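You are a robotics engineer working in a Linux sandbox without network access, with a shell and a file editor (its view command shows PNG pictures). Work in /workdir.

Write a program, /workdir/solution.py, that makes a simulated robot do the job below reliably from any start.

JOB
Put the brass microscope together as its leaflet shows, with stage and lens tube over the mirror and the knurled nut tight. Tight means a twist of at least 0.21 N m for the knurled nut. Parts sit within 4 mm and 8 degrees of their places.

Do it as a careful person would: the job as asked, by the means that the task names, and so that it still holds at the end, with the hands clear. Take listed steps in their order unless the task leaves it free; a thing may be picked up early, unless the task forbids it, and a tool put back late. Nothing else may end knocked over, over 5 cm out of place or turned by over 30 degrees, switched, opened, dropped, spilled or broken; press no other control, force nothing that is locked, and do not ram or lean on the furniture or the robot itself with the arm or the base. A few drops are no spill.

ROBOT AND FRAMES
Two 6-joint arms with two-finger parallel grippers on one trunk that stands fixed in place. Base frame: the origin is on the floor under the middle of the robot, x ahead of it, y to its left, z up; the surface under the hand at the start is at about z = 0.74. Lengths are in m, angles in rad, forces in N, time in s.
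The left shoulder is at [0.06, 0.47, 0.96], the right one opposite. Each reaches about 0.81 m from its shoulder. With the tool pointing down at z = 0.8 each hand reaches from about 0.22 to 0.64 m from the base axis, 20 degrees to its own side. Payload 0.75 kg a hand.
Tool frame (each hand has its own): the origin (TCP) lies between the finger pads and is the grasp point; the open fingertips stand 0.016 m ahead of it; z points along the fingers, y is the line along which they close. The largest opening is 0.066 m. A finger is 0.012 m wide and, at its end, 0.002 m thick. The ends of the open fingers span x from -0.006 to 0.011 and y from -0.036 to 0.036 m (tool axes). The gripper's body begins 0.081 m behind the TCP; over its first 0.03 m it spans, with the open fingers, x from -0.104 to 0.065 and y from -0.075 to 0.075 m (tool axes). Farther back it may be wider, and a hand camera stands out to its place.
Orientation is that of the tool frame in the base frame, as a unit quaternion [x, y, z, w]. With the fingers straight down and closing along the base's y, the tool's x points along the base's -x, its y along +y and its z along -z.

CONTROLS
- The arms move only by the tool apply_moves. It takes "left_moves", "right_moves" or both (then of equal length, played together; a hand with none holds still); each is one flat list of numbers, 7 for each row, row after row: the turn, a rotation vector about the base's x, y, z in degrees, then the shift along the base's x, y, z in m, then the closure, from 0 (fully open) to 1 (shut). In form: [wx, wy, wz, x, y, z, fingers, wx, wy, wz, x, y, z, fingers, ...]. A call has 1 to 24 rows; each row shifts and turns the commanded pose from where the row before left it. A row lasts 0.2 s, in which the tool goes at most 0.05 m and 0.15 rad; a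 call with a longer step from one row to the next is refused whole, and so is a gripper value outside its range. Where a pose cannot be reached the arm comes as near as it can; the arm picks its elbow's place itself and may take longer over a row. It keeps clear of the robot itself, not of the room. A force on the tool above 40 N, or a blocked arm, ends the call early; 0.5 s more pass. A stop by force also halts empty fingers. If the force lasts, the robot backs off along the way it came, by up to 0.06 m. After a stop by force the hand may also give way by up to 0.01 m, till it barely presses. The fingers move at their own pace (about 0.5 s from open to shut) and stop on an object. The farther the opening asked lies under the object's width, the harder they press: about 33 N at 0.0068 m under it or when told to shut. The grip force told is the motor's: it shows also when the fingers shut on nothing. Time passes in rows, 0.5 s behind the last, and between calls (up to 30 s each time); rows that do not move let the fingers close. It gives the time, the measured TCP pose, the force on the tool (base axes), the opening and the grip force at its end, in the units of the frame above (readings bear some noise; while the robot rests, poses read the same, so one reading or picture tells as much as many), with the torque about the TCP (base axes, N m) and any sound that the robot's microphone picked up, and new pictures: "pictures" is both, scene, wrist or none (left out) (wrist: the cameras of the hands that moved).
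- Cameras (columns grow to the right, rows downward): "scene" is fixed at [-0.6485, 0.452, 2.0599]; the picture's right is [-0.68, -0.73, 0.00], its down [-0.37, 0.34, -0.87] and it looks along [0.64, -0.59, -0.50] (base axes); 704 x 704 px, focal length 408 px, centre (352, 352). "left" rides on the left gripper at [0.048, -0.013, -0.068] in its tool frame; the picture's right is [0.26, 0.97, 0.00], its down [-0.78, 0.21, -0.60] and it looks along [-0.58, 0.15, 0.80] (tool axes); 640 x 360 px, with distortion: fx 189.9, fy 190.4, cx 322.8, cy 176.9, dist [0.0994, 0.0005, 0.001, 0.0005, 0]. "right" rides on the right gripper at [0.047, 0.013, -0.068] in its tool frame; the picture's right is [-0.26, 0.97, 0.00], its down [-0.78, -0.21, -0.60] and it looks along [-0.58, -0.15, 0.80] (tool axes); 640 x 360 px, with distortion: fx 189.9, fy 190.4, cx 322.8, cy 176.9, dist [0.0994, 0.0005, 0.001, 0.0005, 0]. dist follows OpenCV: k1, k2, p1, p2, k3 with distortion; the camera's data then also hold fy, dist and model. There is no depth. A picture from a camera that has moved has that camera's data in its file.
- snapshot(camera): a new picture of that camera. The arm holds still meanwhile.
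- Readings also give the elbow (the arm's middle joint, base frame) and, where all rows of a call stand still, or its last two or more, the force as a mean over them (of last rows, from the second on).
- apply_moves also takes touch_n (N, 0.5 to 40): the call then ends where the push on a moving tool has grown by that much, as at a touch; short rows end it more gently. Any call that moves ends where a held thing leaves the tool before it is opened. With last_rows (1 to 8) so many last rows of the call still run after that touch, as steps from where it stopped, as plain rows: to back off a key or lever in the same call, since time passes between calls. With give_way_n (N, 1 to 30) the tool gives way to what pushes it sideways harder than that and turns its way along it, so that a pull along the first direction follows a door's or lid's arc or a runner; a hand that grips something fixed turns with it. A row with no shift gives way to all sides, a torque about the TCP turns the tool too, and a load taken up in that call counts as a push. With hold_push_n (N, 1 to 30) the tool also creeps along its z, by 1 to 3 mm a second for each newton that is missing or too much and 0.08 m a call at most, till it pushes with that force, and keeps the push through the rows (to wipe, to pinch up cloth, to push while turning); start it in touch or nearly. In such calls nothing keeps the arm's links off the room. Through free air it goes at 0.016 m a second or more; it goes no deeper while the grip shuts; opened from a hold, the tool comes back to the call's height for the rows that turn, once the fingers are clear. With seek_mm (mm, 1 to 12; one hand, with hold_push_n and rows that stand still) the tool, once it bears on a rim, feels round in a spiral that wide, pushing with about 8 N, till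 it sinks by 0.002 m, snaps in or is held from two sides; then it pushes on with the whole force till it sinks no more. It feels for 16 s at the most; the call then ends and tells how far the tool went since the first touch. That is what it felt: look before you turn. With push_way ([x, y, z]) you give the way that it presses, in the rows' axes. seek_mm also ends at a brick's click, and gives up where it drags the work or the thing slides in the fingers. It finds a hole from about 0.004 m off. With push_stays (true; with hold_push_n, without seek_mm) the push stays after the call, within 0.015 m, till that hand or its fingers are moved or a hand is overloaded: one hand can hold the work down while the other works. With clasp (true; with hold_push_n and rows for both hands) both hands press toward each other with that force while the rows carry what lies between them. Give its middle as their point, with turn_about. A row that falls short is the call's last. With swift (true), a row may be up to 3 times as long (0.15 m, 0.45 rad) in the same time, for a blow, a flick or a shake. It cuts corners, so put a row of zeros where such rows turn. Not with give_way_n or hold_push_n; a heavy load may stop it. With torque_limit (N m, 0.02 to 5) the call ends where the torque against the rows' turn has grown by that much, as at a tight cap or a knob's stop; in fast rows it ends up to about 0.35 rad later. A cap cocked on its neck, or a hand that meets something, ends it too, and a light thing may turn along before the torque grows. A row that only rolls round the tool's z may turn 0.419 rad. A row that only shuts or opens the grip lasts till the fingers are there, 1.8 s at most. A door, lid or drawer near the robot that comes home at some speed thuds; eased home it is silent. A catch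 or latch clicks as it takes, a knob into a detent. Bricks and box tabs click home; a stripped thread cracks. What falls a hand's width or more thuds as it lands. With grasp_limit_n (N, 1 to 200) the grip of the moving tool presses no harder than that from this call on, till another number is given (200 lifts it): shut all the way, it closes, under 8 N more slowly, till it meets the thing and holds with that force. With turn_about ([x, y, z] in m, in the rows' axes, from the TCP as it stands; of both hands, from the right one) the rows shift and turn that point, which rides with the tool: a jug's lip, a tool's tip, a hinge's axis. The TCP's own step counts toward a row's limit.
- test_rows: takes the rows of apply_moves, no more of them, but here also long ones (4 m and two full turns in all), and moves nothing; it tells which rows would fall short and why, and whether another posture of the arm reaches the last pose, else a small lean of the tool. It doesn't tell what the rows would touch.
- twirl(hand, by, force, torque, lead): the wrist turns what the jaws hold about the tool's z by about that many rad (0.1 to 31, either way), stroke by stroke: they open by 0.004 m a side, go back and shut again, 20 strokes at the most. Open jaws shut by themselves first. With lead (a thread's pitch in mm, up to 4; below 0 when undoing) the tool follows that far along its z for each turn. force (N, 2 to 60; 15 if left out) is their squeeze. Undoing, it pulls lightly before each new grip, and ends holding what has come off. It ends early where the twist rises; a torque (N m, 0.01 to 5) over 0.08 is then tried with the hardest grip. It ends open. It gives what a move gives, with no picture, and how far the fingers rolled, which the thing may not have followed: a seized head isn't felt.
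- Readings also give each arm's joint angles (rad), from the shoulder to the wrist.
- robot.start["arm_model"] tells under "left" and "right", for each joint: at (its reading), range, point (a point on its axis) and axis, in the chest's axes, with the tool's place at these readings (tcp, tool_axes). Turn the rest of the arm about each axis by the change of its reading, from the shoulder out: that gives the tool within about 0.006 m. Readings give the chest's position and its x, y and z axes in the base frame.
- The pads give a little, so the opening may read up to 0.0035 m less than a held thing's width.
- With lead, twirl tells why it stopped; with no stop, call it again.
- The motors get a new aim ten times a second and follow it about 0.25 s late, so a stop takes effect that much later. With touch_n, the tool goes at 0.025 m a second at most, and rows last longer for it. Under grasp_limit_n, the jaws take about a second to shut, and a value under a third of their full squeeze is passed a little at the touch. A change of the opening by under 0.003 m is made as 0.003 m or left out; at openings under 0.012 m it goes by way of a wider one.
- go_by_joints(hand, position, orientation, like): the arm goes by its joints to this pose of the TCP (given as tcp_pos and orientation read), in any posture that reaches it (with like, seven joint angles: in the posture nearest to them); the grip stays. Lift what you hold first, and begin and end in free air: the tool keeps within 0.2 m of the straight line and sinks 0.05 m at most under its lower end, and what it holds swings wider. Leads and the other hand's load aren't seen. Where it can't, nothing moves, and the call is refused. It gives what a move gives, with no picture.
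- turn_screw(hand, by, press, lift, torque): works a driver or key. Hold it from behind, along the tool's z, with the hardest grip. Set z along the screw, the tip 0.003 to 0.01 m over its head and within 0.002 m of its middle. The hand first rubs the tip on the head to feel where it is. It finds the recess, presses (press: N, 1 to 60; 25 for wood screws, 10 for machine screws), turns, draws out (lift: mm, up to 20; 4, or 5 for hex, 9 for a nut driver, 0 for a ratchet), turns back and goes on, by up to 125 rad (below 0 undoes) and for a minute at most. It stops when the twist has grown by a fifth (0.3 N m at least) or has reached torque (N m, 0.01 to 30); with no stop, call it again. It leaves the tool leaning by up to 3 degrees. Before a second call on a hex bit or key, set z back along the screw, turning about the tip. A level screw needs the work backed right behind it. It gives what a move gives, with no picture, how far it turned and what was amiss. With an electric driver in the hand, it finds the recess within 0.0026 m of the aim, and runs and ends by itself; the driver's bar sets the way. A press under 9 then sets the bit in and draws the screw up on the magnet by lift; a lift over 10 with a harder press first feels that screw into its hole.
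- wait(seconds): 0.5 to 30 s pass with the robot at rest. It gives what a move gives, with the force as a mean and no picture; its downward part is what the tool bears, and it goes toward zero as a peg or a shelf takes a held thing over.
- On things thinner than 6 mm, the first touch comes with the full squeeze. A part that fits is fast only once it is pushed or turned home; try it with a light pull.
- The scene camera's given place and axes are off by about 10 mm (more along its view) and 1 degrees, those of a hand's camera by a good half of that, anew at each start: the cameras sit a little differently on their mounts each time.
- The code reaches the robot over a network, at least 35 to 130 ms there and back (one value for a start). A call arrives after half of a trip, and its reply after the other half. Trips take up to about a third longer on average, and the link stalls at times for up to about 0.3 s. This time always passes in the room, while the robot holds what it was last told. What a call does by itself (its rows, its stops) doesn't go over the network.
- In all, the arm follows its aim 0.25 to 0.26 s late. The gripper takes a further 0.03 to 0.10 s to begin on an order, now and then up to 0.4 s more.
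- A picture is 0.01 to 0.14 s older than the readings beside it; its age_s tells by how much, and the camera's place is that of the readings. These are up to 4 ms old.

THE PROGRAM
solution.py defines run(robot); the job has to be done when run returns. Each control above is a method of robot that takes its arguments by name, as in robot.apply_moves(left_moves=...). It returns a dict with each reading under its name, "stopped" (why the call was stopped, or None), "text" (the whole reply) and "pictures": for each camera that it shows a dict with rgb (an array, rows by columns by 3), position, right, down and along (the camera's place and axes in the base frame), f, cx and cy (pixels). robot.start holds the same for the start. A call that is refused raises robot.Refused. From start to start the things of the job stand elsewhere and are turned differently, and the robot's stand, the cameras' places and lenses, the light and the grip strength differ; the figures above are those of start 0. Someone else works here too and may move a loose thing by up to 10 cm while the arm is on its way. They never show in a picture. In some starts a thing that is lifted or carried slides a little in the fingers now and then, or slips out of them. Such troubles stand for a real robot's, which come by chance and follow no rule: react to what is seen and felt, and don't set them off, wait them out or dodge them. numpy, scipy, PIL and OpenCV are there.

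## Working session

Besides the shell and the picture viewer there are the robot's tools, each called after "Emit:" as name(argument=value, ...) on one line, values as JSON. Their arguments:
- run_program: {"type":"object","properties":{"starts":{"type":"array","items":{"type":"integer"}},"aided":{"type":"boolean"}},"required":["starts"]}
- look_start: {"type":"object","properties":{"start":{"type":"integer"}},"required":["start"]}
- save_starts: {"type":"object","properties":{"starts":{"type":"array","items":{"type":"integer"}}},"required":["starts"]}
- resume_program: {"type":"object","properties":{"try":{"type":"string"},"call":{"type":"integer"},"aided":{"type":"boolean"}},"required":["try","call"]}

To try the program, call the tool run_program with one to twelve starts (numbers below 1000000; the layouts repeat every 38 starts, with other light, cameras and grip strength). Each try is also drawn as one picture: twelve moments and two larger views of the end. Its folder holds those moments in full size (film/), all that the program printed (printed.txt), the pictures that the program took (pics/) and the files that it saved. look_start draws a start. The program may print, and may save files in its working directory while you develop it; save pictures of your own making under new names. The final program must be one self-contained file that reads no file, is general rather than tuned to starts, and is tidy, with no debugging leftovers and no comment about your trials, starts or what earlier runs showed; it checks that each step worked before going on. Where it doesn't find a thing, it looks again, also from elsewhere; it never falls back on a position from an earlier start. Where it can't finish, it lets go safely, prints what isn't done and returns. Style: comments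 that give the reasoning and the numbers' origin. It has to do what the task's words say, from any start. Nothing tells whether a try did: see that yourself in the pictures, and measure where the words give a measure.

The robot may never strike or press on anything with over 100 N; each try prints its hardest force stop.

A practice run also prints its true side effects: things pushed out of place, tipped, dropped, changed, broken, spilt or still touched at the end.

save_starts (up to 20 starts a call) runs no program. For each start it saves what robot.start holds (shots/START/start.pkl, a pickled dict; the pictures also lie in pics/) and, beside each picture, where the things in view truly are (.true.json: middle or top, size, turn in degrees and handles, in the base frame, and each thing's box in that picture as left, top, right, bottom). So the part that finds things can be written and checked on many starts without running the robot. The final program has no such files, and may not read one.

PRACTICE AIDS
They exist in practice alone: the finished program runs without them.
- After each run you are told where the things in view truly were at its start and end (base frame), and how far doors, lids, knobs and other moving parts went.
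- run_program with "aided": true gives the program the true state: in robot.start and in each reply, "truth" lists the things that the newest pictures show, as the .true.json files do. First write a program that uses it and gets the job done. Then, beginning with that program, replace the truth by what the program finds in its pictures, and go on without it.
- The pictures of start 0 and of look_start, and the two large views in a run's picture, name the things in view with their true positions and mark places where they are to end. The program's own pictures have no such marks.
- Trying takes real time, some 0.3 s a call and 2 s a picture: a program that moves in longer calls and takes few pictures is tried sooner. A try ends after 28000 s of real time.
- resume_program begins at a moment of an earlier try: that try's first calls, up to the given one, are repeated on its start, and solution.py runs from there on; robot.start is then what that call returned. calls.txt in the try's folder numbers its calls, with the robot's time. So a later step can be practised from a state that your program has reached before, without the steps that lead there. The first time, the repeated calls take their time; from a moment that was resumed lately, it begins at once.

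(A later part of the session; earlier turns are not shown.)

```bash
cd /workdir; cat src/g_hand.py src/i_find.py
```

```text
# ------------------------------------------------------------------ moving
class Trouble(Exception):
    """A step didn't work out; `names` are the things whose places are now in doubt."""

    def __init__(self, what, *names):
        super().__init__(what)
        self.names = names


class Hand:
    """Moves one arm to true poses.

    The joints are soft (about 0.3 N for each millimetre at the tool) and have
    friction, so the command has to lead the tool. Quick moves leave an error of
    several millimetres. Near things the hand goes in short steps, each of which
    takes out most of the last one's error; that holds it to about a millimetre."""
    GAIN = 0.7
    MOST_LEAD = np.array([4 * DEG] * 3 + [12 * MM, 12 * MM, 18 * MM])  # some 5 N on anything in the way
    STIFFNESS = np.array([75, 170, 150, 65, 100, 25])  # N m per rad, from the forces read at a known lead
    HOIST = 1.5 * DEG  # the shoulder's friction: it needs this much more lead to rise than to sink

    def __init__(self, rig, side):
        self.rig, self.belief, self.side, self.arm = rig, rig.belief, side, ARMS[side]
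        self.command = None
        self.astray = False  # a row fell short, so the robot's commanded pose isn't known
        self.rising = False
        self.low = False  # the fingers, or what they hold, may be next to something
        self.lag = 0.0  # how far the tool trails its command when it sinks freely
        self.closure = 0.0
        self.holds = None

    def read(self, reply):
        # The TCP's position is told more finely than the joints are.
        self.reading = self.arm.tool(np.delete(reply[self.side + "_joint angles"], 2))
        self.reading[:3, 3] = reply[self.side + "_tcp_pos"]
        self.joints = self.arm.joints(self.reading)
        self.gap = reply[self.side + "_finger_gap"]
        self.twist = self.reading[:3, 2] @ reply[self.side + "_ft_torque"]
        self.belief.set_joints(self.side, self.joints)
        if self.command is None or reply.get("stopped"):
            self.command, self.rising, self.astray = self.reading, False, False
        elif any(key.startswith(self.side) and "reach" in key for key in reply):
            self.command, self.astray = self.reading, True

    @property
    def place(self):
        return self.belief.place(self.side)

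    def joints_for(self, tool):
        """What the motors read when the tool truly has this pose."""
        return self.arm.joints(tool @ inv(self.belief.local[self.side])) - self.belief.offset[self.side]

    def hoisted(self, joints, part):
        return self.arm.tool(joints - np.multiply.outer(part, [0, self.HOIST, 0, 0, 0, 0]))

    def play(self, commands, rest=0, picture=False, **options):
        """Send commanded poses as rows, then `rest` rows that stand still."""
        commands = [*commands, *[commands[-1] if len(commands) else self.command] * rest]
        for first in range(0, len(commands), 24):
            tools = np.array([self.command, *self.arm.within_reach(np.array(commands[first:first + 24]))])
            rows = difference(tools[:-1], tools[1:]) / np.repeat([DEG, 1], 3)
            rows = np.c_[rows, np.full(len(rows), self.closure)]
            self.command = tools[-1]
            shows = "wrist" if picture and first + 24 >= len(commands) else "none"
            reply = self.rig.call("apply_moves", **{self.side + "_moves": rows.ravel().tolist()}, pictures=shows, **options)
            if reply["stopped"] or self.astray:
                break
        if self.holds and self.gap < min(hold.width for hold in PARTS[self.holds].holds) - 5 * MM:
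            raise Trouble(f"the {self.holds} slipped out of the fingers", self.holds)
        if reply["stopped"] and "torque_limit" not in options:
            raise Trouble(f"the {self.side} hand was stopped: {reply['stopped']}")
        return reply

    def regain(self):
        """Give the robot a commanded pose that is known again; only for free air."""
        self.rig.call("go_by_joints", hand=self.side, position=self.reading[:3, 3].tolist(),
                      orientation=Rotation.from_matrix(self.reading[:3, :3]).as_quat().tolist(),
                      like=np.insert(self.joints, 2, 0).tolist())
        self.rising = self.astray = False

    def follow(self, way, pace=0.035):
        """Go quickly through these closely spaced joint positions, `pace` metres a row."""
        if self.astray:
            self.regain()
        steps = difference(self.arm.tool(way[:-1]), self.arm.tool(way[1:]))
        # A row may turn by 0.15 rad; the move starts and ends gently.
        rows = np.r_[0, np.cumsum(np.maximum(norm(steps[:, 3:]) / pace, norm(steps[:, :3]) / 0.115))]
        speed = np.r_[0.25, 0.6, np.ones(int(rows[-1])), 0.6, 0.25]
        marks = np.r_[0, np.cumsum(speed)] / speed.sum() * rows[-1]
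        aims = np.array([np.interp(marks, rows, angles) for angles in way.T]).T
        # The present lead fades on the way, and the shoulder gets its own wherever it has to rise.
        lead = difference(self.arm.tool(aims[0]), self.command)
        commands, hoist = [], 0.0
        for number, (before, aim) in enumerate(zip(aims, aims[1:]), 1):
            hoist = np.clip(hoist + np.clip((before[1] - aim[1]) / DEG, -0.34, 0.34), 0, 1)
            commands.append(moved(self.hoisted(aim, hoist), lead * max(0, 1 - number / 4)))
        self.rising, self.lag = hoist > 0.5, 0.0
        self.play(commands, rest=2)
        if self.astray:
            raise Trouble(f"the {self.side} arm didn't reach a pose on its way")

    def step(self, aim, onward, gain=GAIN, most_lead=MOST_LEAD, push=None):
        """Move the command on from one true pose to the next, and towards `aim` by a part of the error there.

        With `push`, the height isn't steered: the command lies that much lower than free sinking needs."""
        aim, onward = self.joints_for(np.array([aim, onward]))
        before, self.low = self.reading, True
        lead = difference(self.hoisted(aim, self.rising), self.command) + gain * difference(before, self.arm.tool(aim))
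        goal = self.arm.tool(onward)
        climb = (goal - before)[2, 3]
        self.rising = push is None and climb > (-1.5 * MM if self.rising else 4 * MM)
        lead = np.clip(lead, -most_lead, most_lead)
        if push is not None:
            lead[5] = -climb - self.lag - push
        self.play(straight(self.command, moved(self.hoisted(onward, self.rising), lead), 5 * MM, 1.5 * DEG)[1:])
        if push is None and (before - self.reading)[2, 3] > 2.5 * MM:
            self.lag += 0.6 * ((self.reading - self.command)[2, 3] - self.lag)

    def steer(self, goal, tolerance=1.2 * MM, point=(0, 0, 0), stride=10 * MM, tries=8, **options):
        """Straight to a true pose nearby, till `point` of the tool's frame is within `tolerance` sideways."""
        way = straight(self.place, goal, stride, 10 * DEG)
        for aim, onward in zip(way, way[1:]):
            self.step(aim, onward, **options)
        for _ in range(tries):
            off = apply(goal, point) - apply(self.place, point)
            # Friction in the shoulder makes the height the least exact, and the hardest to win back.
            if max(norm(off[:2]), -off[2] / 1.5, off[2] / 3.5, norm(difference(self.place, goal)[:3]) / 12) < tolerance:
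                break
            self.step(goal, goal, **options)
        return apply(self.place, point) - apply(goal, point)

    def rise(self, height):
        """Straight up, slowly at first while the fingers may still be next to something."""
        start = self.place
        marks = [0, *np.arange(5 * MM, min(height, 20 * MM), 7 * MM), *np.arange(30 * MM, height, 20 * MM), height]
        for low, high in zip(marks, marks[1:]):
            self.step(raised(start, low), raised(start, high))
        for _ in range(4):
            if (self.place - start)[2, 3] > height - 5 * MM:
                break
            self.step(raised(start, height), raised(start, height))
        self.low = False

    def drag(self, goal, force):
        """Pull something heavy up to 30 mm towards a true pose; each joint leads by its share of the force."""
        way = straight(self.place, goal, 5 * MM, 1.5 * DEG)[:7]
        pull = force * (goal - self.place)[:3, 3] / norm((goal - self.place)[:3, 3])
        lead = difference(self.reading, self.command)
        commands = [self.command]
        for tool, joints in zip(way, self.joints_for(way)):
            torques = self.arm.slopes(joints)[3:].T @ tool[:3, :3].T @ pull
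            commands += [*straight(commands[-1], moved(self.arm.tool(joints + torques / self.STIFFNESS), lead), 8 * MM)[1:]]
        self.play(commands[1:], rest=1)
        self.play(straight(self.command, moved(self.reading, lead), 10 * MM)[1:])

    def roll(self, angle, per_row=0.3, **options):
        """Turn about the tool's own axis."""
        angles = np.linspace(0, angle, 2 + int(abs(angle) / per_row))[1:]
        return self.play(self.command @ about(2, angles), **options)

    def set_gap(self, gap, **options):
        self.closure = float(np.clip(1 - gap / FULL_GAP, 0, 1))
        self.play([], rest=2, **options)

    def shut(self, force):
        self.set_gap(0, grasp_limit_n=force)
        self.play([], rest=3)


class Rig:
    """The robot, and what is believed about it and the parts."""

    def __init__(self, robot):
        self.robot = robot
        self.belief = Belief()
        self.hands = {side: Hand(self, side) for side in SIDES}
        for hand in self.hands.values():
            hand.read(robot.start)

    def call(self, name, **arguments):
        reply = getattr(self.robot, name)(**arguments)
        for hand in self.hands.values():
            hand.read(reply)
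        return reply

    def picture(self, hand):
        view = View(hand.play([], rest=1, picture=True)["pictures"][hand.side])
        view.side, view.joints, view.gap = hand.side, hand.joints, round(hand.gap / MM)
        return view


# ------------------------------------------------------------------ several views together
GRID = CORNER + CELL * np.stack(np.indices(CELLS), -1)


def pixels_of(view, points):
    """Where points of the room lie in a view, and whether it shows them."""
    seen = apply(inv(view.camera).astype(np.float32), points.astype(np.float32))
    pixels = view.project(seen)
    return view.spots(pixels), view.free(pixels) & (seen[..., 2] > 20 * MM)


class Colours:
    """For each material and each little cube above the table, the share of the views that show its colour there.

    Inside a thing all views agree on its colour; beside it most see past it."""
    UNSEEN = 0.3

    def __init__(self, views, middle, reach, height):
        self.corner = np.r_[middle[:2] - reach, TABLE - CELL / 2]
        self.shape = np.rint(np.array([2 * reach, 2 * reach, height]) / CELL).astype(int) + 1
        cubes = self.corner + CELL * np.stack(np.indices(self.shape), -1)
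        total, count = np.full((RED + 1, *self.shape), self.UNSEEN / 3, np.float32), 1 / 3
        for view in views:
            (rows, columns), shown = pixels_of(view, cubes)
            total += view.likeness[:RED + 1, rows, columns] * shown / len(LOOKS)
            count = count + shown
        self.share = total / count
        self.share[:, [0, -1]] = self.share[:, :, [0, -1]] = self.share[..., [0, -1]] = self.UNSEEN

    def at(self, stuff, places, points):
        cubes = (points @ places[:, :3, :3].swapaxes(1, 2) + places[:, None, :3, 3] - self.corner) / CELL
        return self.share[(stuff, *np.moveaxis(np.clip(cubes + 0.5, 0, self.shape - 1).astype(int), -1, 0))]

    def suits(self, part, places, step=1):
        wood, own = self.at(np.array([WOOD, part.colour])[:, None, None], places, part.around[::step])
        # The views come from above, so they see past a thing only at its sides.
        beside = 1e-6 + (np.abs(places[:, 2, :3] @ part.outward[::step].T) < 3.5 * MM)
        return self.at(part.stuff[::step], places, part.inside[::step]).mean(1) + 0.6 * np.average(wood - own, 1, beside)

    def on_table(self, part, rest):
        """For each heading, the best few places of a part that rests this way."""
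        own = part.inside[part.stuff == part.colour]
        mark = own[norm(own - own.mean(0)).argmin()]
        level = min(round((apply(rest, mark)[2] - self.corner[2]) / CELL), self.shape[2] - 1)
        spots = self.corner[:2] + CELL * np.argwhere(self.share[part.colour, ..., level] > 0.4)
        for turn in TURNS[:1] if part.round and abs(rest[2, 2]) > 0.99 else TURNS:
            places = np.tile(turn @ rest, (len(spots), 1, 1))
            places[:, :2, 3] += spots - apply(turn @ rest, mark)[:2]
            yield from places[np.argsort(-self.suits(part, places, 5))[:300]]

    def likeliest(self, part, places, count):
        """The places that suit the part best and that differ from each other."""
        places = np.array(places).reshape(-1, 4, 4)
        values, chosen = self.suits(part, places), []
        ends = places @ np.array([(0, 0, 0, 1), (0, 0, 0.03, 1), (0 if part.round else 0.03, 0, 0, 1)]).T
        while len(chosen) < count and values.max(initial=0) > 0.1:
            chosen.append(places[values.argmax()])
            values[np.linalg.norm(ends - ends[values.argmax()], axis=1).max(1) < 13 * MM] = 0
        return chosen


def disc(radius):
    return cv2.getStructuringElement(cv2.MORPH_ELLIPSE, (2 * round(radius / CELL) + 1,) * 2)


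def seen_from_above(views, places):
    """For each cell of the table, what most views show there: how like wood it is, how bright and
    how yellow, and the step in colour to its neighbours. Cells that few views show are masked."""
    maps = []
    for view in views:
        view.hidden = view.fingers.copy()
        for name, place in places.items():
            view.hidden |= cv2.dilate(view.cover(PARTS[name].solids, inv(view.camera) @ place), np.ones((7, 7), np.uint8))
        spots, shown = pixels_of(view, np.dstack([GRID, np.full(CELLS, TABLE)]))
        colour = np.log(cv2.GaussianBlur(view.rgb.astype(np.float32), (0, 0), 1)[spots] / view.wood + 0.08)
        colour[~shown] = np.nan
        bright, yellow = colour.mean(-1), colour[..., 0] - colour[..., 2]
        step = norm(np.dstack([*np.gradient(bright), *np.gradient(2 * yellow)]))
        maps.append([np.where(shown, view.likeness[WOOD][spots] / len(LOOKS), np.nan), bright, yellow, step])
    maps = np.ma.masked_invalid(maps)
    return np.ma.masked_where(maps.count(0) < 3, np.ma.median(maps, 0))


def opened(mask, radius):
    return cv2.morphologyEx(np.uint8(mask), cv2.MORPH_OPEN, disc(radius)) > 0


def map_table(views, places):
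    """The cells that are bare table or lie under a part, and points on everything else that stands there.

    The floor has nearly the table's colour, but the table's edge shows at the same place in every view."""
    wood, bright, yellow, step = seen_from_above(views, places)
    # Shadows and reflections lie round each part.
    under = distance_map(np.vstack([apply(place, PARTS[name].points) for name, place in places.items()])) < 18 * MM
    plain = opened(under | (wood.filled(0) > 0.2) & (step.filled(1) < 2.2 * np.ma.median(step[wood > 0.7])), 4 * MM)
    patches = ndimage.label(opened(plain | ndimage.binary_fill_holes(plain) & (wood.filled(1) > 0.5), 12 * MM))[0]
    table = np.isin(patches, patches[under]) & (patches > 0)
    # What isn't wood, and lies within the table's outline or beyond it as seen from the robot, stands on it.
    cells = np.argwhere(table)
    outline = cv2.convexHull(np.int32(np.vstack([cells, cells + (CELLS[0], 0)])[:, ::-1]))
    taken = cv2.erode(cv2.fillPoly(np.zeros(CELLS, np.uint8), [outline], 1), disc(16 * MM)) & ~table & (wood.filled(1) < 0.5)
    paper = opened(taken & (bright.filled(-1) > -0.35) & (yellow.filled(0) < -0.15), 8 * MM)
    paper = cv2.morphologyEx(np.uint8(paper), cv2.MORPH_CLOSE, disc(32 * MM)) & ~table
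    cells = np.argwhere(((taken | paper) & (ndimage.distance_transform_edt(~table) * CELL < 0.12))[::2, ::2]) * 2
    heights = np.arange(1, 34) * 2 * CELL  # up to the leaflet's top
    columns = np.concatenate(np.broadcast_arrays(*GRID[tuple(cells.T)].T[..., None, None], TABLE + heights[:, None]), -1)
    # A thing reaches up to where views see wood through it. Leaflets lean back, by 15 degrees or more.
    clear = 0
    for view in views:
        spots, shown = pixels_of(view, columns)
        clear = clear + shown * (ndimage.minimum_filter(view.likeness[WOOD], 5)[spots] > 0.5 * len(LOOKS))
    rows = np.arange(CELLS[0])[:, None]
    behind = (rows - np.maximum.accumulate(rows * table))[tuple(cells.T)][:, None] * CELL
    filled = np.where(paper[tuple(cells.T)][:, None], heights < behind / np.tan(15 * DEG), np.cumsum(clear >= 2, 1) < 2)
    return table, columns[filled]
```

```bash
cd /workdir; cat src/h_plan.py
```

```text
# ------------------------------------------------------------------ planning
CELL = 4 * MM
CORNER = np.array([0.12, -0.52])  # of the part of the table that the hands can reach
CELLS = np.array([190, 280])
TURNS = about(2, np.arange(24) * 15 * DEG)
HOVER = 45 * MM  # over a thing before it is taken, and after it is left
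ABOVE_ENTRY = 25 * MM
SPARE = 16 * MM  # the fingers open this much wider than a part
# Costs are in units of about one radian of lean.
EXTRA_MOVE, IN_THE_WAY = 2.5, 4.0


def cells_of(points):
    """The index of each point's cell in a map of the table."""
    index = np.clip(np.rint((points[..., :2] - CORNER) / CELL), 0, CELLS - 1).astype(int)
    return index[..., 0], index[..., 1]


def distance_map(points):
    empty = np.ones(CELLS, bool)
    empty[cells_of(points)] = False
    return ndimage.distance_transform_edt(empty) * CELL if len(points) else np.ones(CELLS)


def aimed(lean, heading):
    """The tool pointing down with its x to this heading, the wrist leaning that way."""
    return rot(z=heading) @ rot(y=lean) @ rot(x=np.pi)


def lean_of(tools):
    return np.arccos(np.clip(-tools[..., 2, 2], -1, 1))


class Grip:
    """The tool's pose in a part's frame, and the opening there."""

    def __init__(self, tool, width, firm=True):
        self.tool, self.width, self.firm = tool, width, firm


@functools.lru_cache
def grips(name):
    """The grips at which only the pads touch the part."""
    part = PARTS[name]
    every = [Grip(pose(aimed(lean * DEG, side), hold.pinch) @ shift(*(0, 0, hold.depth) - FINGERTIP), hold.width, hold.firm)
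             for hold in part.holds for side in hold.sides for lean in range(-135, 140, 5)]
    return [grip for grip in every if PALM.distance(part.points, grip.tool).min() > 3 * MM
            and jaws(round(grip.width / MM)).distance(part.points, grip.tool).min() > -1.5 * MM]


# The nut is turned with the tool's own axis on the screw, and the fingertips 6 mm above the nut's underside.
TURNING_GRIP = Grip(pose(aimed(0, 0), (0, 0, 6 * MM + FINGERTIP[2])), PARTS["nut"].holds[0].width)


class Stop:
    """One end of a move: the part's place, the hand's way down to it, and the loose parts in that way."""

    def __init__(self, cost=np.inf, place=None, sweep=(), blockers=()):
        self.cost, self.place, self.sweep, self.blockers = cost, place, list(sweep), set(blockers)


class Move:
    """One hand takes a thing by `grip` and leaves it on the "table", in the "block" or at its "seat"."""

    def __init__(self, name, hand, grip, start, end, onto):
        self.name, self.hand, self.grip, self.start, self.end, self.onto = name, hand, grip, start, end, onto
        self.cost = start.cost + end.cost
        self.blockers, self.sweep = start.blockers | end.blockers, start.sweep + end.sweep


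def cost_of(choice):
    return choice.cost


class Scene:
    """The things at given places, for trying moves out.

    clutter: points on everything that isn't part of the kit. table: the map of the
    cells that are known to be bare table or to lie under a part."""

    def __init__(self, hands, places, clutter, table):
        self.hands, self.places, self.clutter, self.table = hands, places, clutter, table
        self.clouds = {name: apply(place, PARTS[name].points) for name, place in places.items()}
        self.loose = {name for name in ORDER if name in places and self.clouds[name][:, 2].min() < TABLE + 3 * MM}
        self.clouds["clutter"] = clutter

    def but(self, **places):
        return Scene(self.hands, {**self.places, **places}, self.clutter, self.table)

    def at_turn_of(self, name):
        return self.but(**{other: self.seat_of(other) for other in ORDER[:ORDER.index(name)]})

    def seat_of(self, name):
        return self.places["foot"] @ PARTS[name].seat

    def seated(self, name):
        """A little within the job's 4 mm and 8 degrees; till the nut is tight, the parts under it droop."""
        if name not in self.places or any(hand.holds == name for hand in self.hands.values()):
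            return False
        off = difference(self.seat_of(name), self.places[name])
        if name == "nut":
            off[5] -= np.clip(off[5], -THREAD, 0)
        turn = np.arccos(min(1, self.places[name][2, 2])) if PARTS[name].round else norm(off[:3])
        return norm(off[3:]) < 3.4 * MM and turn < 6.5 * DEG

    def lift_for(self, name):
        """How far a thing has to go straight up from where it is to be free."""
        if name == "foot":
            return 2 * HOVER
        off = (self.places[name] - self.seat_of(name))[:3, 3]
        return max(HOVER, PARTS[name].travel + ABOVE_ENTRY - off[2]) if norm(off[:2]) < 8 * MM < off[2] + 0.02 else HOVER

    def gaps(self, body, place, skip=()):
        """The distance to the table and to each thing nearby."""
        gaps = {"table": apply(place, body.corners)[:, 2].min() - TABLE}
        middle = apply(place, body.middle)
        for name, cloud in self.clouds.items():
            if name not in skip:
                offset = cloud - middle
                near = cloud[np.einsum("ij,ij->i", offset, offset) < (body.radius + 20 * MM) ** 2]
                if len(near):
                    gaps[name] = body.distance(near, place).min()
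        return gaps

    def bodies(self, hand, joints, gap):
        """The arm's bodies with their places, and the least distance that each should keep."""
        frames = hand.arm.frames(joints + hand.belief.offset[hand.side])
        return [(PALM, frames[-1], 7 * MM), (jaws(round(gap / MM)), frames[-1], 1.5 * MM), (FOREARM, frames[3], 7 * MM)]

    def clearance(self, hand, joints, gap, carried=None):
        """The least distance that the arm, and a part (name, pose in the tool) with it, keep from anything."""
        bodies = [(body, place) for body, place, _ in self.bodies(hand, joints, gap)]
        if carried:
            bodies.append((PARTS[carried[0]].body, bodies[0][1] @ carried[1]))
        return min(min(self.gaps(body, place, carried[:1] if carried else ()).values()) for body, place in bodies)

    def way(self, hand, goal, gap, carried=None):
        """Joint positions that lead to `goal`: up, across and down, no higher than it takes."""
        ends = np.array([hand.joints, goal])
        wanted = min(20 * MM, *[self.clearance(hand, end, gap, carried) - 2 * MM for end in ends])
        heights = hand.arm.tool(ends)[:, 2, 3]
        best = (-np.inf, None)
        for level in [0, *np.arange(heights.max(), 1.12, 0.03)]:
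            up, down = (hand.arm.lifted(end, np.linspace(0, max(0, level - z), 6)) for end, z in zip(ends, heights))
            corners = np.vstack([up, down[::-1]])
            way = np.vstack([np.linspace(a, b, 2 + int(np.abs(b - a).max() / 0.02)) for a, b in zip(corners, corners[1:])])
            # About every 2 cm that the palm's farthest corner goes.
            steps = difference(hand.arm.tool(way[:-1]), hand.arm.tool(way[1:]))
            gone = np.cumsum(norm(steps[:, 3:]) + 0.15 * norm(steps[:, :3])) // 0.02
            least = np.inf
            for joints in way[1:][np.diff(gone, prepend=0) > 0]:
                least = min(least, self.clearance(hand, joints, gap, carried))
                if least < best[0]:
                    break
            if least > best[0]:
                best = (least, way)
            if least >= wanted:
                break
        if best[0] < min(wanted, 3 * MM) - 3 * MM:
            raise Trouble(f"the {hand.side} hand has no free way")
        return best[1]

    def strain(self, hand, tools, rise):
        """The cost of tool poses that are reached from `rise` above; infinite beyond the arm's reach."""
        joints = hand.joints_for(np.stack([tools, raised(tools, rise)]))
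        room = hand.arm.room(joints).min(0)
        wrist = tools[..., :3, 3] - Arm.HAND * tools[..., :3, 2]
        # The palm would lie on the table, or the wrist come near the robot's mast.
        cramped = (wrist[..., 2] < TABLE + 0.1) | (norm(wrist[..., :2]) < 0.2)
        # A leaning wrist gives way under a push. Of the two ways to lean, the camera sees more from below.
        cost = lean_of(tools) ** 2 + 0.3 * np.maximum(0, tools[..., 2, 0]) + 0.04 * np.abs(joints[0, ..., 5])
        return np.where((room > 0.02) & ~cramped, cost + 3 * np.maximum(0, 0.3 - room), np.inf)

    def check(self, hand, name, grip, place, rise, cost):
        """The stop with the part at this place, if no more than loose parts are in the way."""
        part, sweep, hit = PARTS[name], [], set()
        for height in np.linspace(0, rise, 2 + int(rise / 0.05)):
            joints = hand.joints_for(raised(place @ grip.tool, height))
            for body, at, margin in self.bodies(hand, joints, grip.width + SPARE):
                gaps = self.gaps(body, at, [name])
                # The fingertips may brush the table, and whatever the part itself rests on.
                brush = 3.5 * MM * (margin < 2 * MM)
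                hit |= {other for other, gap in gaps.items() if gap < margin - brush * (other not in self.loose)}
                sweep.append((body, at))
                if hit - self.loose:
                    return Stop()
            if not np.allclose(place[:3, 2:], self.places[name][:3, 2:], atol=2 * MM):
                gaps = self.gaps(part.body, raised(place, height), [name])
                hit |= {other for other in self.loose if gaps.get(other, 1) < 8 * MM}
                sweep.append((part.body, raised(place, height)))
        return Stop(cost + IN_THE_WAY * len(hit) + (0 if grip.firm else 0.5), place, sweep, hit)

    def stop(self, hand, name, grip, place, rise):
        """The best stop at this place; a round part may be taken from any side."""
        places = place @ TURNS if PARTS[name].round else place[None]
        costs, best = self.strain(hand, places @ grip.tool, rise), Stop()
        for number in np.argsort(costs):
            if costs[number] >= best.cost:
                break
            best = min(best, self.check(hand, name, grip, places[number], rise, costs[number]), key=cost_of)
        return best

    def takes(self, name):
        """Each hand and grip that can take the part, with the stop there."""
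        for hand in self.hands.values():
            if hand.holds == name:
                yield hand, Grip(inv(hand.belief.local[name]), hand.gap), Stop(0, self.places[name])
                return
        for hand in self.hands.values():
            for grip in grips(name):
                stop = self.stop(hand, name, grip, self.places[name], self.lift_for(name))
                if stop.cost < np.inf:
                    yield hand, grip, stop

    def fitting(self, hand, name, grip):
        """The stop at the part's seat."""
        return self.stop(hand, name, grip, self.seat_of(name), PARTS[name].travel + ABOVE_ENTRY) if grip.firm else Stop()

    def spots(self, name):
        """Places where the part can be left for a while: the poses, what they are on and their costs."""
        part = PARTS[name]
        spots = []
        if name == "mirror":
            spots += [(self.seat_of(name) @ turn, "seat", 0.5) for turn in TURNS]
            if "block" in self.places:
                spots += [(self.places["block"] @ PEG_HOLE @ turn, "block", 0.0) for turn in TURNS]
        taken = distance_map(np.vstack([cloud for other, cloud in self.clouds.items() if other != name]))
        room = np.minimum(taken, ndimage.distance_transform_edt(self.table) * CELL)
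        grid = CORNER + CELL * np.stack(np.meshgrid(*[np.arange(0, n, 7) for n in CELLS]), -1).reshape(-1, 2)
        grid = grid[room[cells_of(grid)] > 28 * MM]
        tilt = np.arccos(np.clip(self.places[name][2, 2], -1, 1))
        for rest in part.rests if name != "mirror" else []:
            # A part is only laid on its side as a step from upside down towards upright.
            if rest[2, 2] < 0.99 and np.arccos(rest[2, 2]) > tilt - 20 * DEG:
                continue
            for turn in TURNS[:1] if part.round and rest[2, 2] > 0.99 else TURNS[::2]:
                base = turn @ rest
                base[:2, 3] -= apply(base, part.holds[0].pinch)[:2]
                outline = apply(base, part.points[::1 + len(part.points) // 40])[:, :2]
                free = room[cells_of(grid[:, None] + outline)].min(1)
                to_work = norm(grid - apply(self.places["foot"], (0.04, 0, 0))[:2])
                costs = (30 * np.maximum(0, 35 * MM - free) + norm(grid - self.places[name][:2, 3])
                         + 100 * part.height * np.maximum(0, 0.17 - to_work))
                spots += [(shift(*at) @ base, "table", cost) for at, cost in zip(grid[free > 16 * MM], costs[free > 16 * MM])]
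        return spots

    def relay(self, name, takes, keep_clear=(), later=None):
        """The best move to a spot from which the part can go on to its seat in the `later` scene; None if there is none."""
        part, spots, later = PARTS[name], self.spots(name), later or self.at_turn_of(name)
        if not spots or not takes:
            return None
        places, own = np.array([spot[0] for spot in spots]), np.array([spot[2] for spot in spots])
        spins = TURNS[::2] if part.round else TURNS[:1]
        fits = [(hand, grip, later.fitting(hand, name, grip)) for hand in self.hands.values() for grip in grips(name)]
        legs = (self, takes), (later, [each for each in fits if each[2].cost < np.inf])
        costs = [np.array([self.strain(hand, places[:, None] @ (spins @ grip.tool), HOVER).min(1) + stop.cost
                           for hand, grip, stop in ends]).reshape(-1, len(spots)) for _, ends in legs]
        # Without a next move in sight, it helps to bring the part nearer to upright, and to between the hands.
        aimless = 12 + 6 * np.arccos(np.clip(places[:, 2, 2], -1, 1)) + 5 * norm(places[:, :2, 3] - (0.33, 0))
        hopes = own + costs[0].min(0) + np.minimum(costs[1].min(0, initial=np.inf), aimless)
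        best, least, tried = None, np.inf, 0
        for spot in np.argsort(hopes):
            if hopes[spot] >= least - 0.05 or tried > 80:
                break
            points = apply(places[spot], part.points)
            if any(body.distance(points, at).min() < 20 * MM for body, at in keep_clear):
                continue
            tried += 1
            now, onward = (min((Move(name, hand, grip, stop, scene.stop(hand, name, grip, places[spot], HOVER), spots[spot][1])
                                for hand, grip, stop in (ends[number] for number in np.argsort(cost[:, spot])[:6])),
                               key=cost_of, default=Stop()) for (scene, ends), cost in zip(legs, costs))
            total = own[spot] + now.cost + min(onward.cost, aimless[spot])
            if total < least:
                best, least = now, total
        if best:
            best.cost = least + EXTRA_MOVE
        return best

    def plan(self, name):
        """The first move of the cheapest way to bring a part to its seat, or None."""
        takes = list(self.takes(name))
        best = min((Move(name, hand, grip, stop, self.fitting(hand, name, grip), "seat") for hand, grip, stop in takes),
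                   key=cost_of, default=Stop())
        if best.cost > EXTRA_MOVE + 0.5:
            best = min(best, self.relay(name, takes) or best, key=cost_of)
        return best if best.cost < np.inf else None

    def unblocked(self, move, keep_clear=(), depth=3):
        """The move itself, or first the one that takes a loose part out of its way."""
        if move is None or not move.blockers:
            return move
        if depth == 0:
            return None
        keep_clear = [*keep_clear, *move.sweep]
        after = self.but(**{move.name: move.end.place})
        moves = [self.relay(name, list(self.takes(name)), keep_clear, after.at_turn_of(name)) for name in sorted(move.blockers)]
        best = min(filter(None, moves), key=lambda each: (len(each.blockers), each.cost), default=None)
        return self.unblocked(best, keep_clear, depth - 1)

    def with_foresight(self, move):
        """The move itself, or first the one that fetches a part which it would put out of reach."""
        after = self.but(**{move.name: move.end.place})
        for name in sorted(self.loose - {move.name} - move.blockers):
            if not any(after.takes(name)):
                early = self.unblocked(self.relay(name, list(self.takes(name)), move.sweep, after.at_turn_of(name)), move.sweep)
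                if early:
                    return early
        return self.unblocked(move)

    def turning_room(self, hand, foot):
        """A hand's joint room, with the tool upright over the post of a foot at these places."""
        tools = foot[..., None, :, :] @ PARTS["nut"].seat @ TURNS[::6] @ TURNING_GRIP.tool
        return hand.arm.room(hand.joints_for(raised(tools, 0.03))).max(-1)

    def slipping(self, goals):
        """For each place and each grip on the post, the cost of the pull that friction alone has to carry.

        That is about as much as the pads can hold on steel, so they had better push with their faces."""
        by = (goals - self.places["foot"])[..., None, :3, 3]
        along = np.array([self.places["foot"][:3, :3] @ grip.tool[:3, 1] for grip in grips("foot")])
        return 80 * np.maximum(0, norm(np.cross(by, along)) - 0.45 * norm(by))

    def slide(self, goal):
        """The best way to slide the foot to this place by its post."""
        start, best, every = self.places["foot"], Stop(), grips("foot")
        way = straight(start, goal, 0.02, 12 * DEG)
        for hand in self.hands.values():
            costs = self.strain(hand, way[[0, -1], None] @ np.array([grip.tool for grip in every]), 2 * HOVER).sum(0)
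            costs += self.slipping(goal)
            for number in np.argsort(costs)[:6]:
                if costs[number] < best.cost:
                    stops = [self.check(hand, "foot", every[number], place, 2 * HOVER, 0) for place in way]
                    if all(stop.cost < np.inf for stop in stops):
                        blockers = set().union(*[stop.blockers for stop in stops])
                        end = Stop(costs[number] + IN_THE_WAY * len(blockers), goal, sum([stop.sweep for stop in stops], []), blockers)
                        best = min(best, Move("foot", hand, every[number], Stop(0, start), end, "table"), key=cost_of)
        return best

    def plan_foot(self):
        """Where the foot should stand: the move that slides it there, or None if it stands well.

        Far from both shoulders the tool can't stand upright over the post, as the nut needs it to."""
        start = self.places["foot"]
        steps = np.arange(-10, 11) * 0.02
        # The grip on the post can only turn the foot while it slides.
        goals = np.array([moved(start, np.array([0, 0, turn * DEG, x, y, 0])) for x in steps for y in steps
                          for turn in (0, -15, 15, -30, 30) if abs(turn) * 3 * MM <= np.hypot(x, y)])
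        room = np.max([self.turning_room(hand, goals) for hand in self.hands.values()], 0)
        goals, room = goals[room > 0.17], room[room > 0.17]
        whole = difference(np.broadcast_to(start, goals.shape), goals)
        outline = PARTS["foot"].points[PARTS["foot"].points[:, 2] < 12 * MM][::4]
        ways = np.stack([apply(moved(start, by * part), outline) for by in whole for part in np.linspace(0.2, 1, 5)])
        swept = cells_of(ways.reshape(len(goals), -1, 3))
        costs = 6 * norm(whole[:, 3:]) + 0.5 * np.abs(whole[:, 2]) + 8 * np.maximum(0, 0.3 - room)
        costs += np.where(norm(whole) > 1e-6, EXTRA_MOVE / 2 + np.where(self.table[swept].all(1), 0, np.inf), 0)
        in_the_way = np.zeros(len(goals))
        for name, cloud in self.clouds.items():
            if name in self.loose or name in ("block", "clutter"):
                distances = distance_map(cloud)
                limit = min(12 * MM, distances[cells_of(apply(start, outline))].min() - 1 * MM)
                in_the_way += np.where(distances[swept].min(1) < limit, IN_THE_WAY if name in self.loose else np.inf, 0)
        tools = start @ np.array([grip.tool for grip in grips("foot")])
        taking = np.min([self.strain(hand, tools, 2 * HOVER) for hand in self.hands.values()], 0)
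        sliding = np.where(norm(whole) > 1e-6, (self.slipping(goals) + 1.5 * taking).min(1), 0)
        hopes = costs + in_the_way + sliding + self.mirror_hopes(goals)
        best, least = None, np.inf
        for number in np.argsort(hopes)[:25]:
            if hopes[number] >= least - 0.3:
                break
            move = self.slide(goals[number]) if norm(whole[number]) > 1e-6 else Stop(0)
            total = costs[number] + move.cost
            if total < least:
                # Parts that are in the foot's way will have been moved by then.
                mirror = self.but(foot=goals[number], **{name: shift(z=-1) for name in move.blockers}).plan("mirror")
                total += mirror.cost if mirror else 50
            if total < least:
                best, least = move, total
        if best is None:
            raise Trouble("there is no place for the foot where a hand can turn the nut")
        return best if isinstance(best, Move) else None

    def mirror_hopes(self, feet):
        """Roughly what the mirror's move costs for a foot at each of these places."""
        seats, hopes = feet @ PARTS["mirror"].seat, np.full(len(feet), EXTRA_MOVE + 2.0)
        for hand in self.hands.values():
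            for grip in grips("mirror"):
                # Only a wrist that leans away from the post clears it.
                if grip.tool[0, 2] < -0.17:
                    taking = self.strain(hand, self.places["mirror"] @ grip.tool, HOVER)
                    hopes = np.minimum(hopes, taking + self.strain(hand, seats @ grip.tool, HOVER))
        return hopes
```

```bash
cd /workdir; cat src/j_sight.py
```

```text
# ------------------------------------------------------------------ looking about
def in_pads(local, turn, move):
    """The covariance of a held part that shifts between the pads; the deviations go by the tool's axes."""
    change = carry_change(inv(local) @ shift(*FINGERTIP - (0, 0, 9 * MM)))
    return change @ spread(np.multiply(turn, DEG), np.multiply(move, MM)) @ change.T


def on_level(place, turn, move, tilt=0.1 * DEG, rise=0.3 * MM):
    """The covariance of a thing that rests on something level."""
    axes = carry_change(pose(place[:3, :3].T))
    return axes @ spread((tilt, tilt, turn), (move, move, rise)) @ axes.T


def resting(name, place):
    """The nearest pose in which a thing rests on the table."""
    part = PARTS[name]
    rests = np.array(part.rests)
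    if part.round:
        rests = np.array([rest @ about(2, np.arctan2(*rest[2, 1::-1]) - np.arctan2(*place[2, 1::-1])) for rest in rests])
    rest = rests[np.argmax(rests[:, 2, :3] @ place[2, :3])]
    return pose(rot(z=heading(place @ inv(rest))) @ rest[:3, :3], np.r_[place[:2, 3], rest[2, 3]])


class Sight(Rig):
    """Takes the hands about the table, and keeps the belief in step with their pictures."""
    # The share of a thing's outline that has to show: it is mostly 0.7 to 0.9 at its place, and under 0.5 elsewhere.
    GOOD = 0.55
    MIDDLE = np.array([0.48, 0.04, TABLE])  # of what both hands can reach

    def __init__(self, robot):
        super().__init__(robot)
        self.clutter, self.table = np.zeros((0, 3)), np.ones(CELLS, bool)
        self.doubted = set()  # things that may no longer be where they are believed to be
        self.confirmed = set()  # things that didn't show in a picture, but were then found where they were
        self.random = np.random.default_rng(0)

    def places(self):
        return {name: self.belief.place(name) for name in self.belief.things()}

    def scene(self):
        return Scene(self.hands, self.places(), self.clutter, self.table)

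    def travel(self, hand, tool, gap=None):
        goal = hand.joints_for(tool)
        if hand.arm.room(goal) < -0.08:
            raise Trouble(f"the {hand.side} hand can't reach that far")
        carried = hand.holds and (hand.holds, self.belief.local[hand.holds])
        way = self.scene().way(hand, goal, max(hand.gap, gap or 0), carried)
        if gap:
            hand.closure = max(0, 1 - gap / FULL_GAP)
        hand.follow(way, 0.025 if carried else 0.04)

    def park(self, hand):
        """High up in front of its own shoulder, clear of the work and of the other arm."""
        tool = pose(aimed(0, np.pi), hand.arm.shoulder * (1, 0.95, 1) + (0.22, 0, 0.06))
        if norm((hand.place - tool)[:3, 3]) > 0.05:
            self.travel(hand, tool)

    def go(self, hand, tool, gap=None):
        for other in self.hands.values():
            if other is not hand:
                self.park(other)
        self.travel(hand, tool, gap)

    def stand(self, name, place, turn=3 * DEG, move=4 * MM):
        """Believe that a thing rests on the table at about this place."""
        place = resting(name, place)
        self.belief.add(name, None, place, np.zeros((6, 6)))
        self.belief.loosen(name, on_level(place, turn, move))

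    def fit_at(self, view, name, places, covariance, held=False):
        """Look for a thing's edges in a view, with everything at about these places."""
        from_room = inv(view.camera)
        others = [(PARTS[other].solids, from_room @ place) for other, place in places.items() if other != name]
        view.hidden = np.zeros_like(view.fingers) if held else view.fingers
        if held:
            others.append((fingers(view.gap), view.tool))

        def on_table(rays):
            rays = rays @ from_room[:3, :3]
            far = (TABLE - view.camera[2, 3]) / np.minimum(rays[:, 2:], -1e-3)
            return (far[:, 0] < 1) & self.table[cells_of(view.camera[:3, 3] + far * rays)]

        return Fit(view, PARTS[name].solids, from_room @ places[name], covariance, others, on_table)

    def fit(self, view, name, extra=np.zeros((6, 6))):
        """Look for a thing's edges near where it is believed to be."""
        camera = view.side + " camera"
        view.camera = self.belief.place(camera)
        covariance = 1.5 * self.belief.doubt(camera, name) + spread(0.3 * DEG, 0.5 * MM) + extra
        return self.fit_at(view, name, self.places(), covariance, self.belief.parent[name] == view.side)

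    def take_in(self, view, name, fit):
        # What the model's own errors leave open, more so along the line of sight.
        sight = inv(fit.place)[:3, 3]
        noise = spread(0.25 * DEG, 0.15 * MM)
        noise[3:, 3:] += np.outer(sight, sight) * 0.003 ** 2
        self.belief.measure(view.side + " camera", name, fit.information, fit.pull, noise)

    def frame(self, view):
        """Note where a view's camera was, and what the fingers hide in it."""
        view.camera = self.belief.place(view.side + " camera")
        view.tool = inv(self.belief.local[view.side + " camera"])
        view.hidden = view.fingers = cv2.dilate(view.cover(fingers(view.gap), view.tool), np.ones((7, 7), np.uint8))

    def register(self, view, wanted=()):
        """Correct the belief by the things in a view, and tell which of them showed."""
        belief, shown = self.belief, []
        self.frame(view)
        for name in belief.things():
            if {name, belief.parent[name]} & self.doubted:
                continue
            fit = self.fit(view, name)
            if belief.parent[name] == view.side:
                # From so near, the picture tells a small tilt worse than the way of taking hold did.
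                slide = in_pads(belief.local[name], (2, 12, 3), (4, 1, 4))
                free = self.fit(view, name, slide)
                if free.score > max(self.GOOD, fit.score + 0.06):
                    belief.loosen(name, slide)
                    fit = self.fit(view, name)
            elif name in wanted and (fit.score < 0.7 or fit.surprise > 25):
                nudge = spread(np.array([2, 2, 8]) * DEG, np.array([6, 6, 3]) * MM)
                if self.fit(view, name, nudge).score > max(self.GOOD, fit.score) + 0.07:
                    belief.loosen(name, nudge)
                    fit = self.fit(view, name)
            # A small piece of an outline can match a wrong edge.
            if fit.score > self.GOOD and fit.count > min(150, max(25, 0.25 * fit.outline.whole)):
                self.take_in(view, name, fit)
                shown.append(name)
        self.frame(view)
        return shown

    def review(self, views):
        """Go through earlier views again, with what is known now."""
        for view in views:
            self.belief.set_joints(view.side, view.joints)
            self.register(view)
        for hand in self.hands.values():
            self.belief.set_joints(hand.side, hand.joints)

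    def look(self, hand, *wanted):
        """Take a picture, in which the wanted things have to be where they are believed to be."""
        shown = self.register(self.picture(hand), wanted)
        missing = [name for name in wanted if name not in shown and name not in self.confirmed]
        if missing:
            raise Trouble(f"the {missing[0]} isn't where it was", *missing)

    def viewpoints(self, hand, target, count):
        """Tool poses from which the camera looks at a point, and which differ as much as they can."""
        around, roll, away, height = self.random.uniform((0, 0, 0.03, 0.27), (7, 7, 0.24, 0.32), (3000, 4)).T
        eyes = np.c_[target[0] + away * np.cos(around), target[1] + away * np.sin(around), TABLE + height]
        cameras = about(2, around) @ about(1, np.pi + np.arctan2(away, height)) @ about(2, roll)
        cameras[:, :3, 3] = eyes
        tools = cameras @ inv(mount(hand.side))
        joints = hand.joints_for(tools)
        fine = ((hand.arm.room(joints) > 0.15) & (np.abs(joints[:, 3]) < 0.9) & (np.abs(joints[:, 5]) < 2.3)
                & (lean_of(tools) < 42 * DEG) & (eyes[:, 0] > 0.17) & (tools[:, 2, 3] > 0.95))
        if not len(self.clutter):
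            # Till the table is mapped, keep to this side of the post: the leaflet stands behind it.
            fine &= eyes[:, 0] < (self.belief.place("foot")[0, 3] + 0.03 if self.belief.things() else 0.4)
        tools, marks = tools[fine], np.c_[eyes, 0.04 * joints][fine]
        scene, chosen = self.scene(), []
        apart = 1 + norm(marks - marks.sum(0) / max(1, len(marks)))
        while len(chosen) < count and apart.max(initial=0) > 0:
            number = apart.argmax()
            if scene.clearance(hand, hand.joints_for(tools[number]), FULL_GAP) > 18 * MM:
                chosen.append(tools[number])
                apart = np.minimum(apart, norm(marks - marks[number]))
            apart[number] = 0
        return sorted(chosen, key=lambda tool: hand.joints_for(tool)[5])

    def tour(self, hand, target, count):
        """Pictures of a point from several sides."""
        views = []
        for tool in self.viewpoints(hand, target, count):
            self.go(hand, tool, FULL_GAP)
            views.append(self.picture(hand))
            self.register(views[-1])
        return views

    def spot_foot(self, view):
        """Find the foot in one view of a hand whose error is still unknown; that takes out most of the error."""
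        foot, belief = PARTS["foot"], self.belief
        self.frame(view)
        colours = Colours([view], self.MIDDLE, 0.3, 0.06)
        fits = [self.fit_at(view, "foot", {"foot": place}, on_level(place, 7 * DEG, 5 * MM, 3 * DEG, 8 * MM))
                for place in colours.likeliest(foot, list(colours.on_table(foot, foot.rests[0])), 6)]
        fit = max((fit for fit in fits if fit.count > max(120, 0.3 * fit.outline.whole)), key=lambda fit: fit.score, default=None)
        if fit is None or fit.score < self.GOOD + 0.05:
            return False
        if "foot" not in belief.things():
            self.stand("foot", view.camera @ fit.place, 10 * DEG, 40 * MM)
        for _ in range(2):
            belief.know(view.side + " camera", "foot", fit.place, 1.5 * DEG, 3 * MM)
        return "foot" in self.register(view)

    def calibrate(self, hand):
        """Views of the foot from several sides, after a first one that shows it well."""
        for tool in [None, *self.viewpoints(hand, self.MIDDLE, 4), *self.viewpoints(hand, self.MIDDLE, 6)]:
            if tool is not None:
                self.go(hand, tool, FULL_GAP)
            view = self.picture(hand)
            if self.spot_foot(view):
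                return [view, *self.tour(hand, apply(self.belief.place("foot"), (0.04, 0, 0)), 4)]
        raise Trouble(f"the {hand.side} camera doesn't find the microscope's foot")

    def with_load(self, name, place):
        """Where everything is if this thing, with what it carries, is at this place."""
        places = self.places()
        for other in places:
            if self.belief.parent[other] == name:
                places[other] = place @ self.belief.local[other]
        return {**places, name: place}

    def match(self, views, name, place):
        """The pose near this one that suits the views, and the share of the outline that shows in the better ones."""
        points = apply(place, PARTS[name].inside)
        sizes = []
        for view in views:
            view.hidden = view.fingers
            sizes.append(max(0, pixels_of(view, points)[1].mean() - 0.5) / norm(view.camera[:3, 3] - points[0]))
        views = [views[number] for number in np.argsort(sizes)[::-1][:7] if sizes[number] > 0]
        # Only what rests on the table is known to stand level.
        free = points[:, 2].min() > TABLE + 6 * MM
        for turn, move in ((7 * DEG, 3 * MM), (1.5 * DEG, 1.2 * MM)):
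            covariance = on_level(place, turn, move, turn / 3 if free else 0.5 * DEG, move if free else 0.8 * MM)
            fits = [(view, self.fit_at(view, name, self.with_load(name, place), covariance)) for view in views]
            fits = sorted((each for each in fits if each[1].count > 25), key=lambda each: -each[1].score)
            fits = fits[:max(2, (2 * len(fits) + 2) // 3)]
            score = np.mean([fit.score for _, fit in fits]) if len(fits) > 1 else 0
            if score < self.GOOD - 0.1:
                break
            place = changed(place, np.median([fit.step for _, fit in fits], 0))
            place = place if free else resting(name, place)
        return score, place

    def candidates(self, colours, name):
        """Where a part may be: on the table, in the block, and if it was found before, also where it
        was, on the way to its seat, or lying."""
        part, places = PARTS[name], self.places()
        found = colours.likeliest(part, list(colours.on_table(part, part.rests[0])), 4)
        if name == "block":
            found += [place @ about(2, np.pi) for place in found]
        if name == "mirror" and "block" in places:
            found += list(places["block"] @ PEG_HOLE @ TURNS)
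        if name in places:
            found.append(places[name])
        if name in places and name in ORDER:
            seat = places["foot"] @ part.seat
            heights = np.arange(-8 * MM, part.travel, CELL)
            found += list(seat @ TURNS) if name == "mirror" else colours.likeliest(part, [raised(seat, z) for z in heights], 3)
            found += colours.likeliest(part, [place for rest in part.rests[1:] for place in colours.on_table(part, rest)], 6)
        return found

    def search(self, views, colours, names):
        """Find these things in the views; returns the ones that are still missing."""
        belief, missing = self.belief, set(names)
        found = [(*self.match(views, name, place), name) for name in PARTS if name in missing for place in self.candidates(colours, name)]
        for score, place, name in sorted(found, key=lambda each: -each[0]):
            others = [other for other in belief.things() if other not in missing and belief.parent[other] != name]
            overlap = [(PARTS[other].stuff_at(apply(inv(belief.place(other)) @ place, PARTS[name].inside)) >= 0).mean() for other in others]
            print('    cand', name, f'{score:.2f}', place[:3, 3] * 1000, place[2, :3], heading(place) / DEG, max(overlap, default=0))
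            if name in missing and score > self.GOOD + 0.05 and max(overlap, default=0) < 0.3:
                missing.remove(name)
                self.doubted.discard(name)
                self.settle(name, place)
        return missing

    def settle(self, name, place):
        """Believe that a thing is where it was just found."""
        belief = self.belief
        if name in belief.things() and norm(difference(belief.place(name), place)[3:]) < 4 * MM:
            self.confirmed.add(name)
        if apply(place, PARTS[name].inside)[:, 2].min() < TABLE + 6 * MM:
            self.stand(name, place, 2 * DEG, 2 * MM)
            return
        base = "foot" if norm((inv(belief.place("foot") @ PARTS[name].seat) @ place)[:2, 3]) < 15 * MM else "block"
        belief.add(name, base, inv(belief.place(base)) @ place, np.zeros((6, 6)))
        belief.loosen(name, spread(2 * DEG, 1.5 * MM))

    def survey(self):
        """Find the kit and map the table."""
        views = []
        for hand, aside in zip(self.hands.values(), ((0, 0.18, 0), (0, -0.23, 0))):
            views += self.calibrate(hand)
            views += self.tour(hand, apply(self.belief.place("foot"), (0.07, 0, 0)) + aside, 3)
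        for attempt in range(4):
            self.review(views)
            colours = Colours(views, self.MIDDLE, 0.44, 0.07)
            # The mirror is found once its block is.
            missing = self.search(views, colours, self.search(views, colours, set(PARTS) - set(self.belief.things())))
            if not missing:
                break
            # Someone may have moved a thing meanwhile, so the oldest views make way for new ones.
            views = views[len(views) // 2:]
            for hand, side in zip(self.hands.values(), (1, -1)):
                views += self.tour(hand, self.MIDDLE + (0.1 * (-1) ** attempt, 0.2 * side, 0), 5)
        self.review(views)
        self.table, self.clutter = map_table(views, self.places())
        if missing - {"block"}:
            raise Trouble(f"the {' and the '.join(sorted(missing))} can't be found")

    def find_again(self, names, near):
        """Look round a place, and then farther afield, for things that aren't where they were."""
        self.doubted |= set(names)
        for attempt, (x, y) in enumerate(((0, 0), (0, 0), (-0.1, 0.15), (-0.1, -0.15), (0.1, 0.15), (0.1, -0.15))):
            middle = near + (x, y, 0)
            hands = sorted((hand for hand in self.hands.values() if not hand.holds), key=lambda hand: norm(hand.arm.shoulder - middle))
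            # What is out of reach is looked at from nearer by.
            views = []
            for hand, target in ((hand, middle + part * (self.MIDDLE - (0.1, 0, 0) - middle)) for part in (0, 0.3, 0.6) for hand in hands):
                if len(views) < 4:
                    views += self.tour(hand, target, 6 - len(views))
            colours = Colours(views, middle, 0.24, 0.22)
            # What the foot carries is where it was, unless it doesn't show there.
            if "foot" in self.doubted and not self.search(views, colours, ["foot"]):
                self.review(views)
            if "foot" not in self.doubted and not self.search(views, colours, self.search(views, colours, self.doubted)):
                self.review(views)
                return
        raise Trouble(f"the {' and the '.join(sorted(self.doubted))} can't be found")
```

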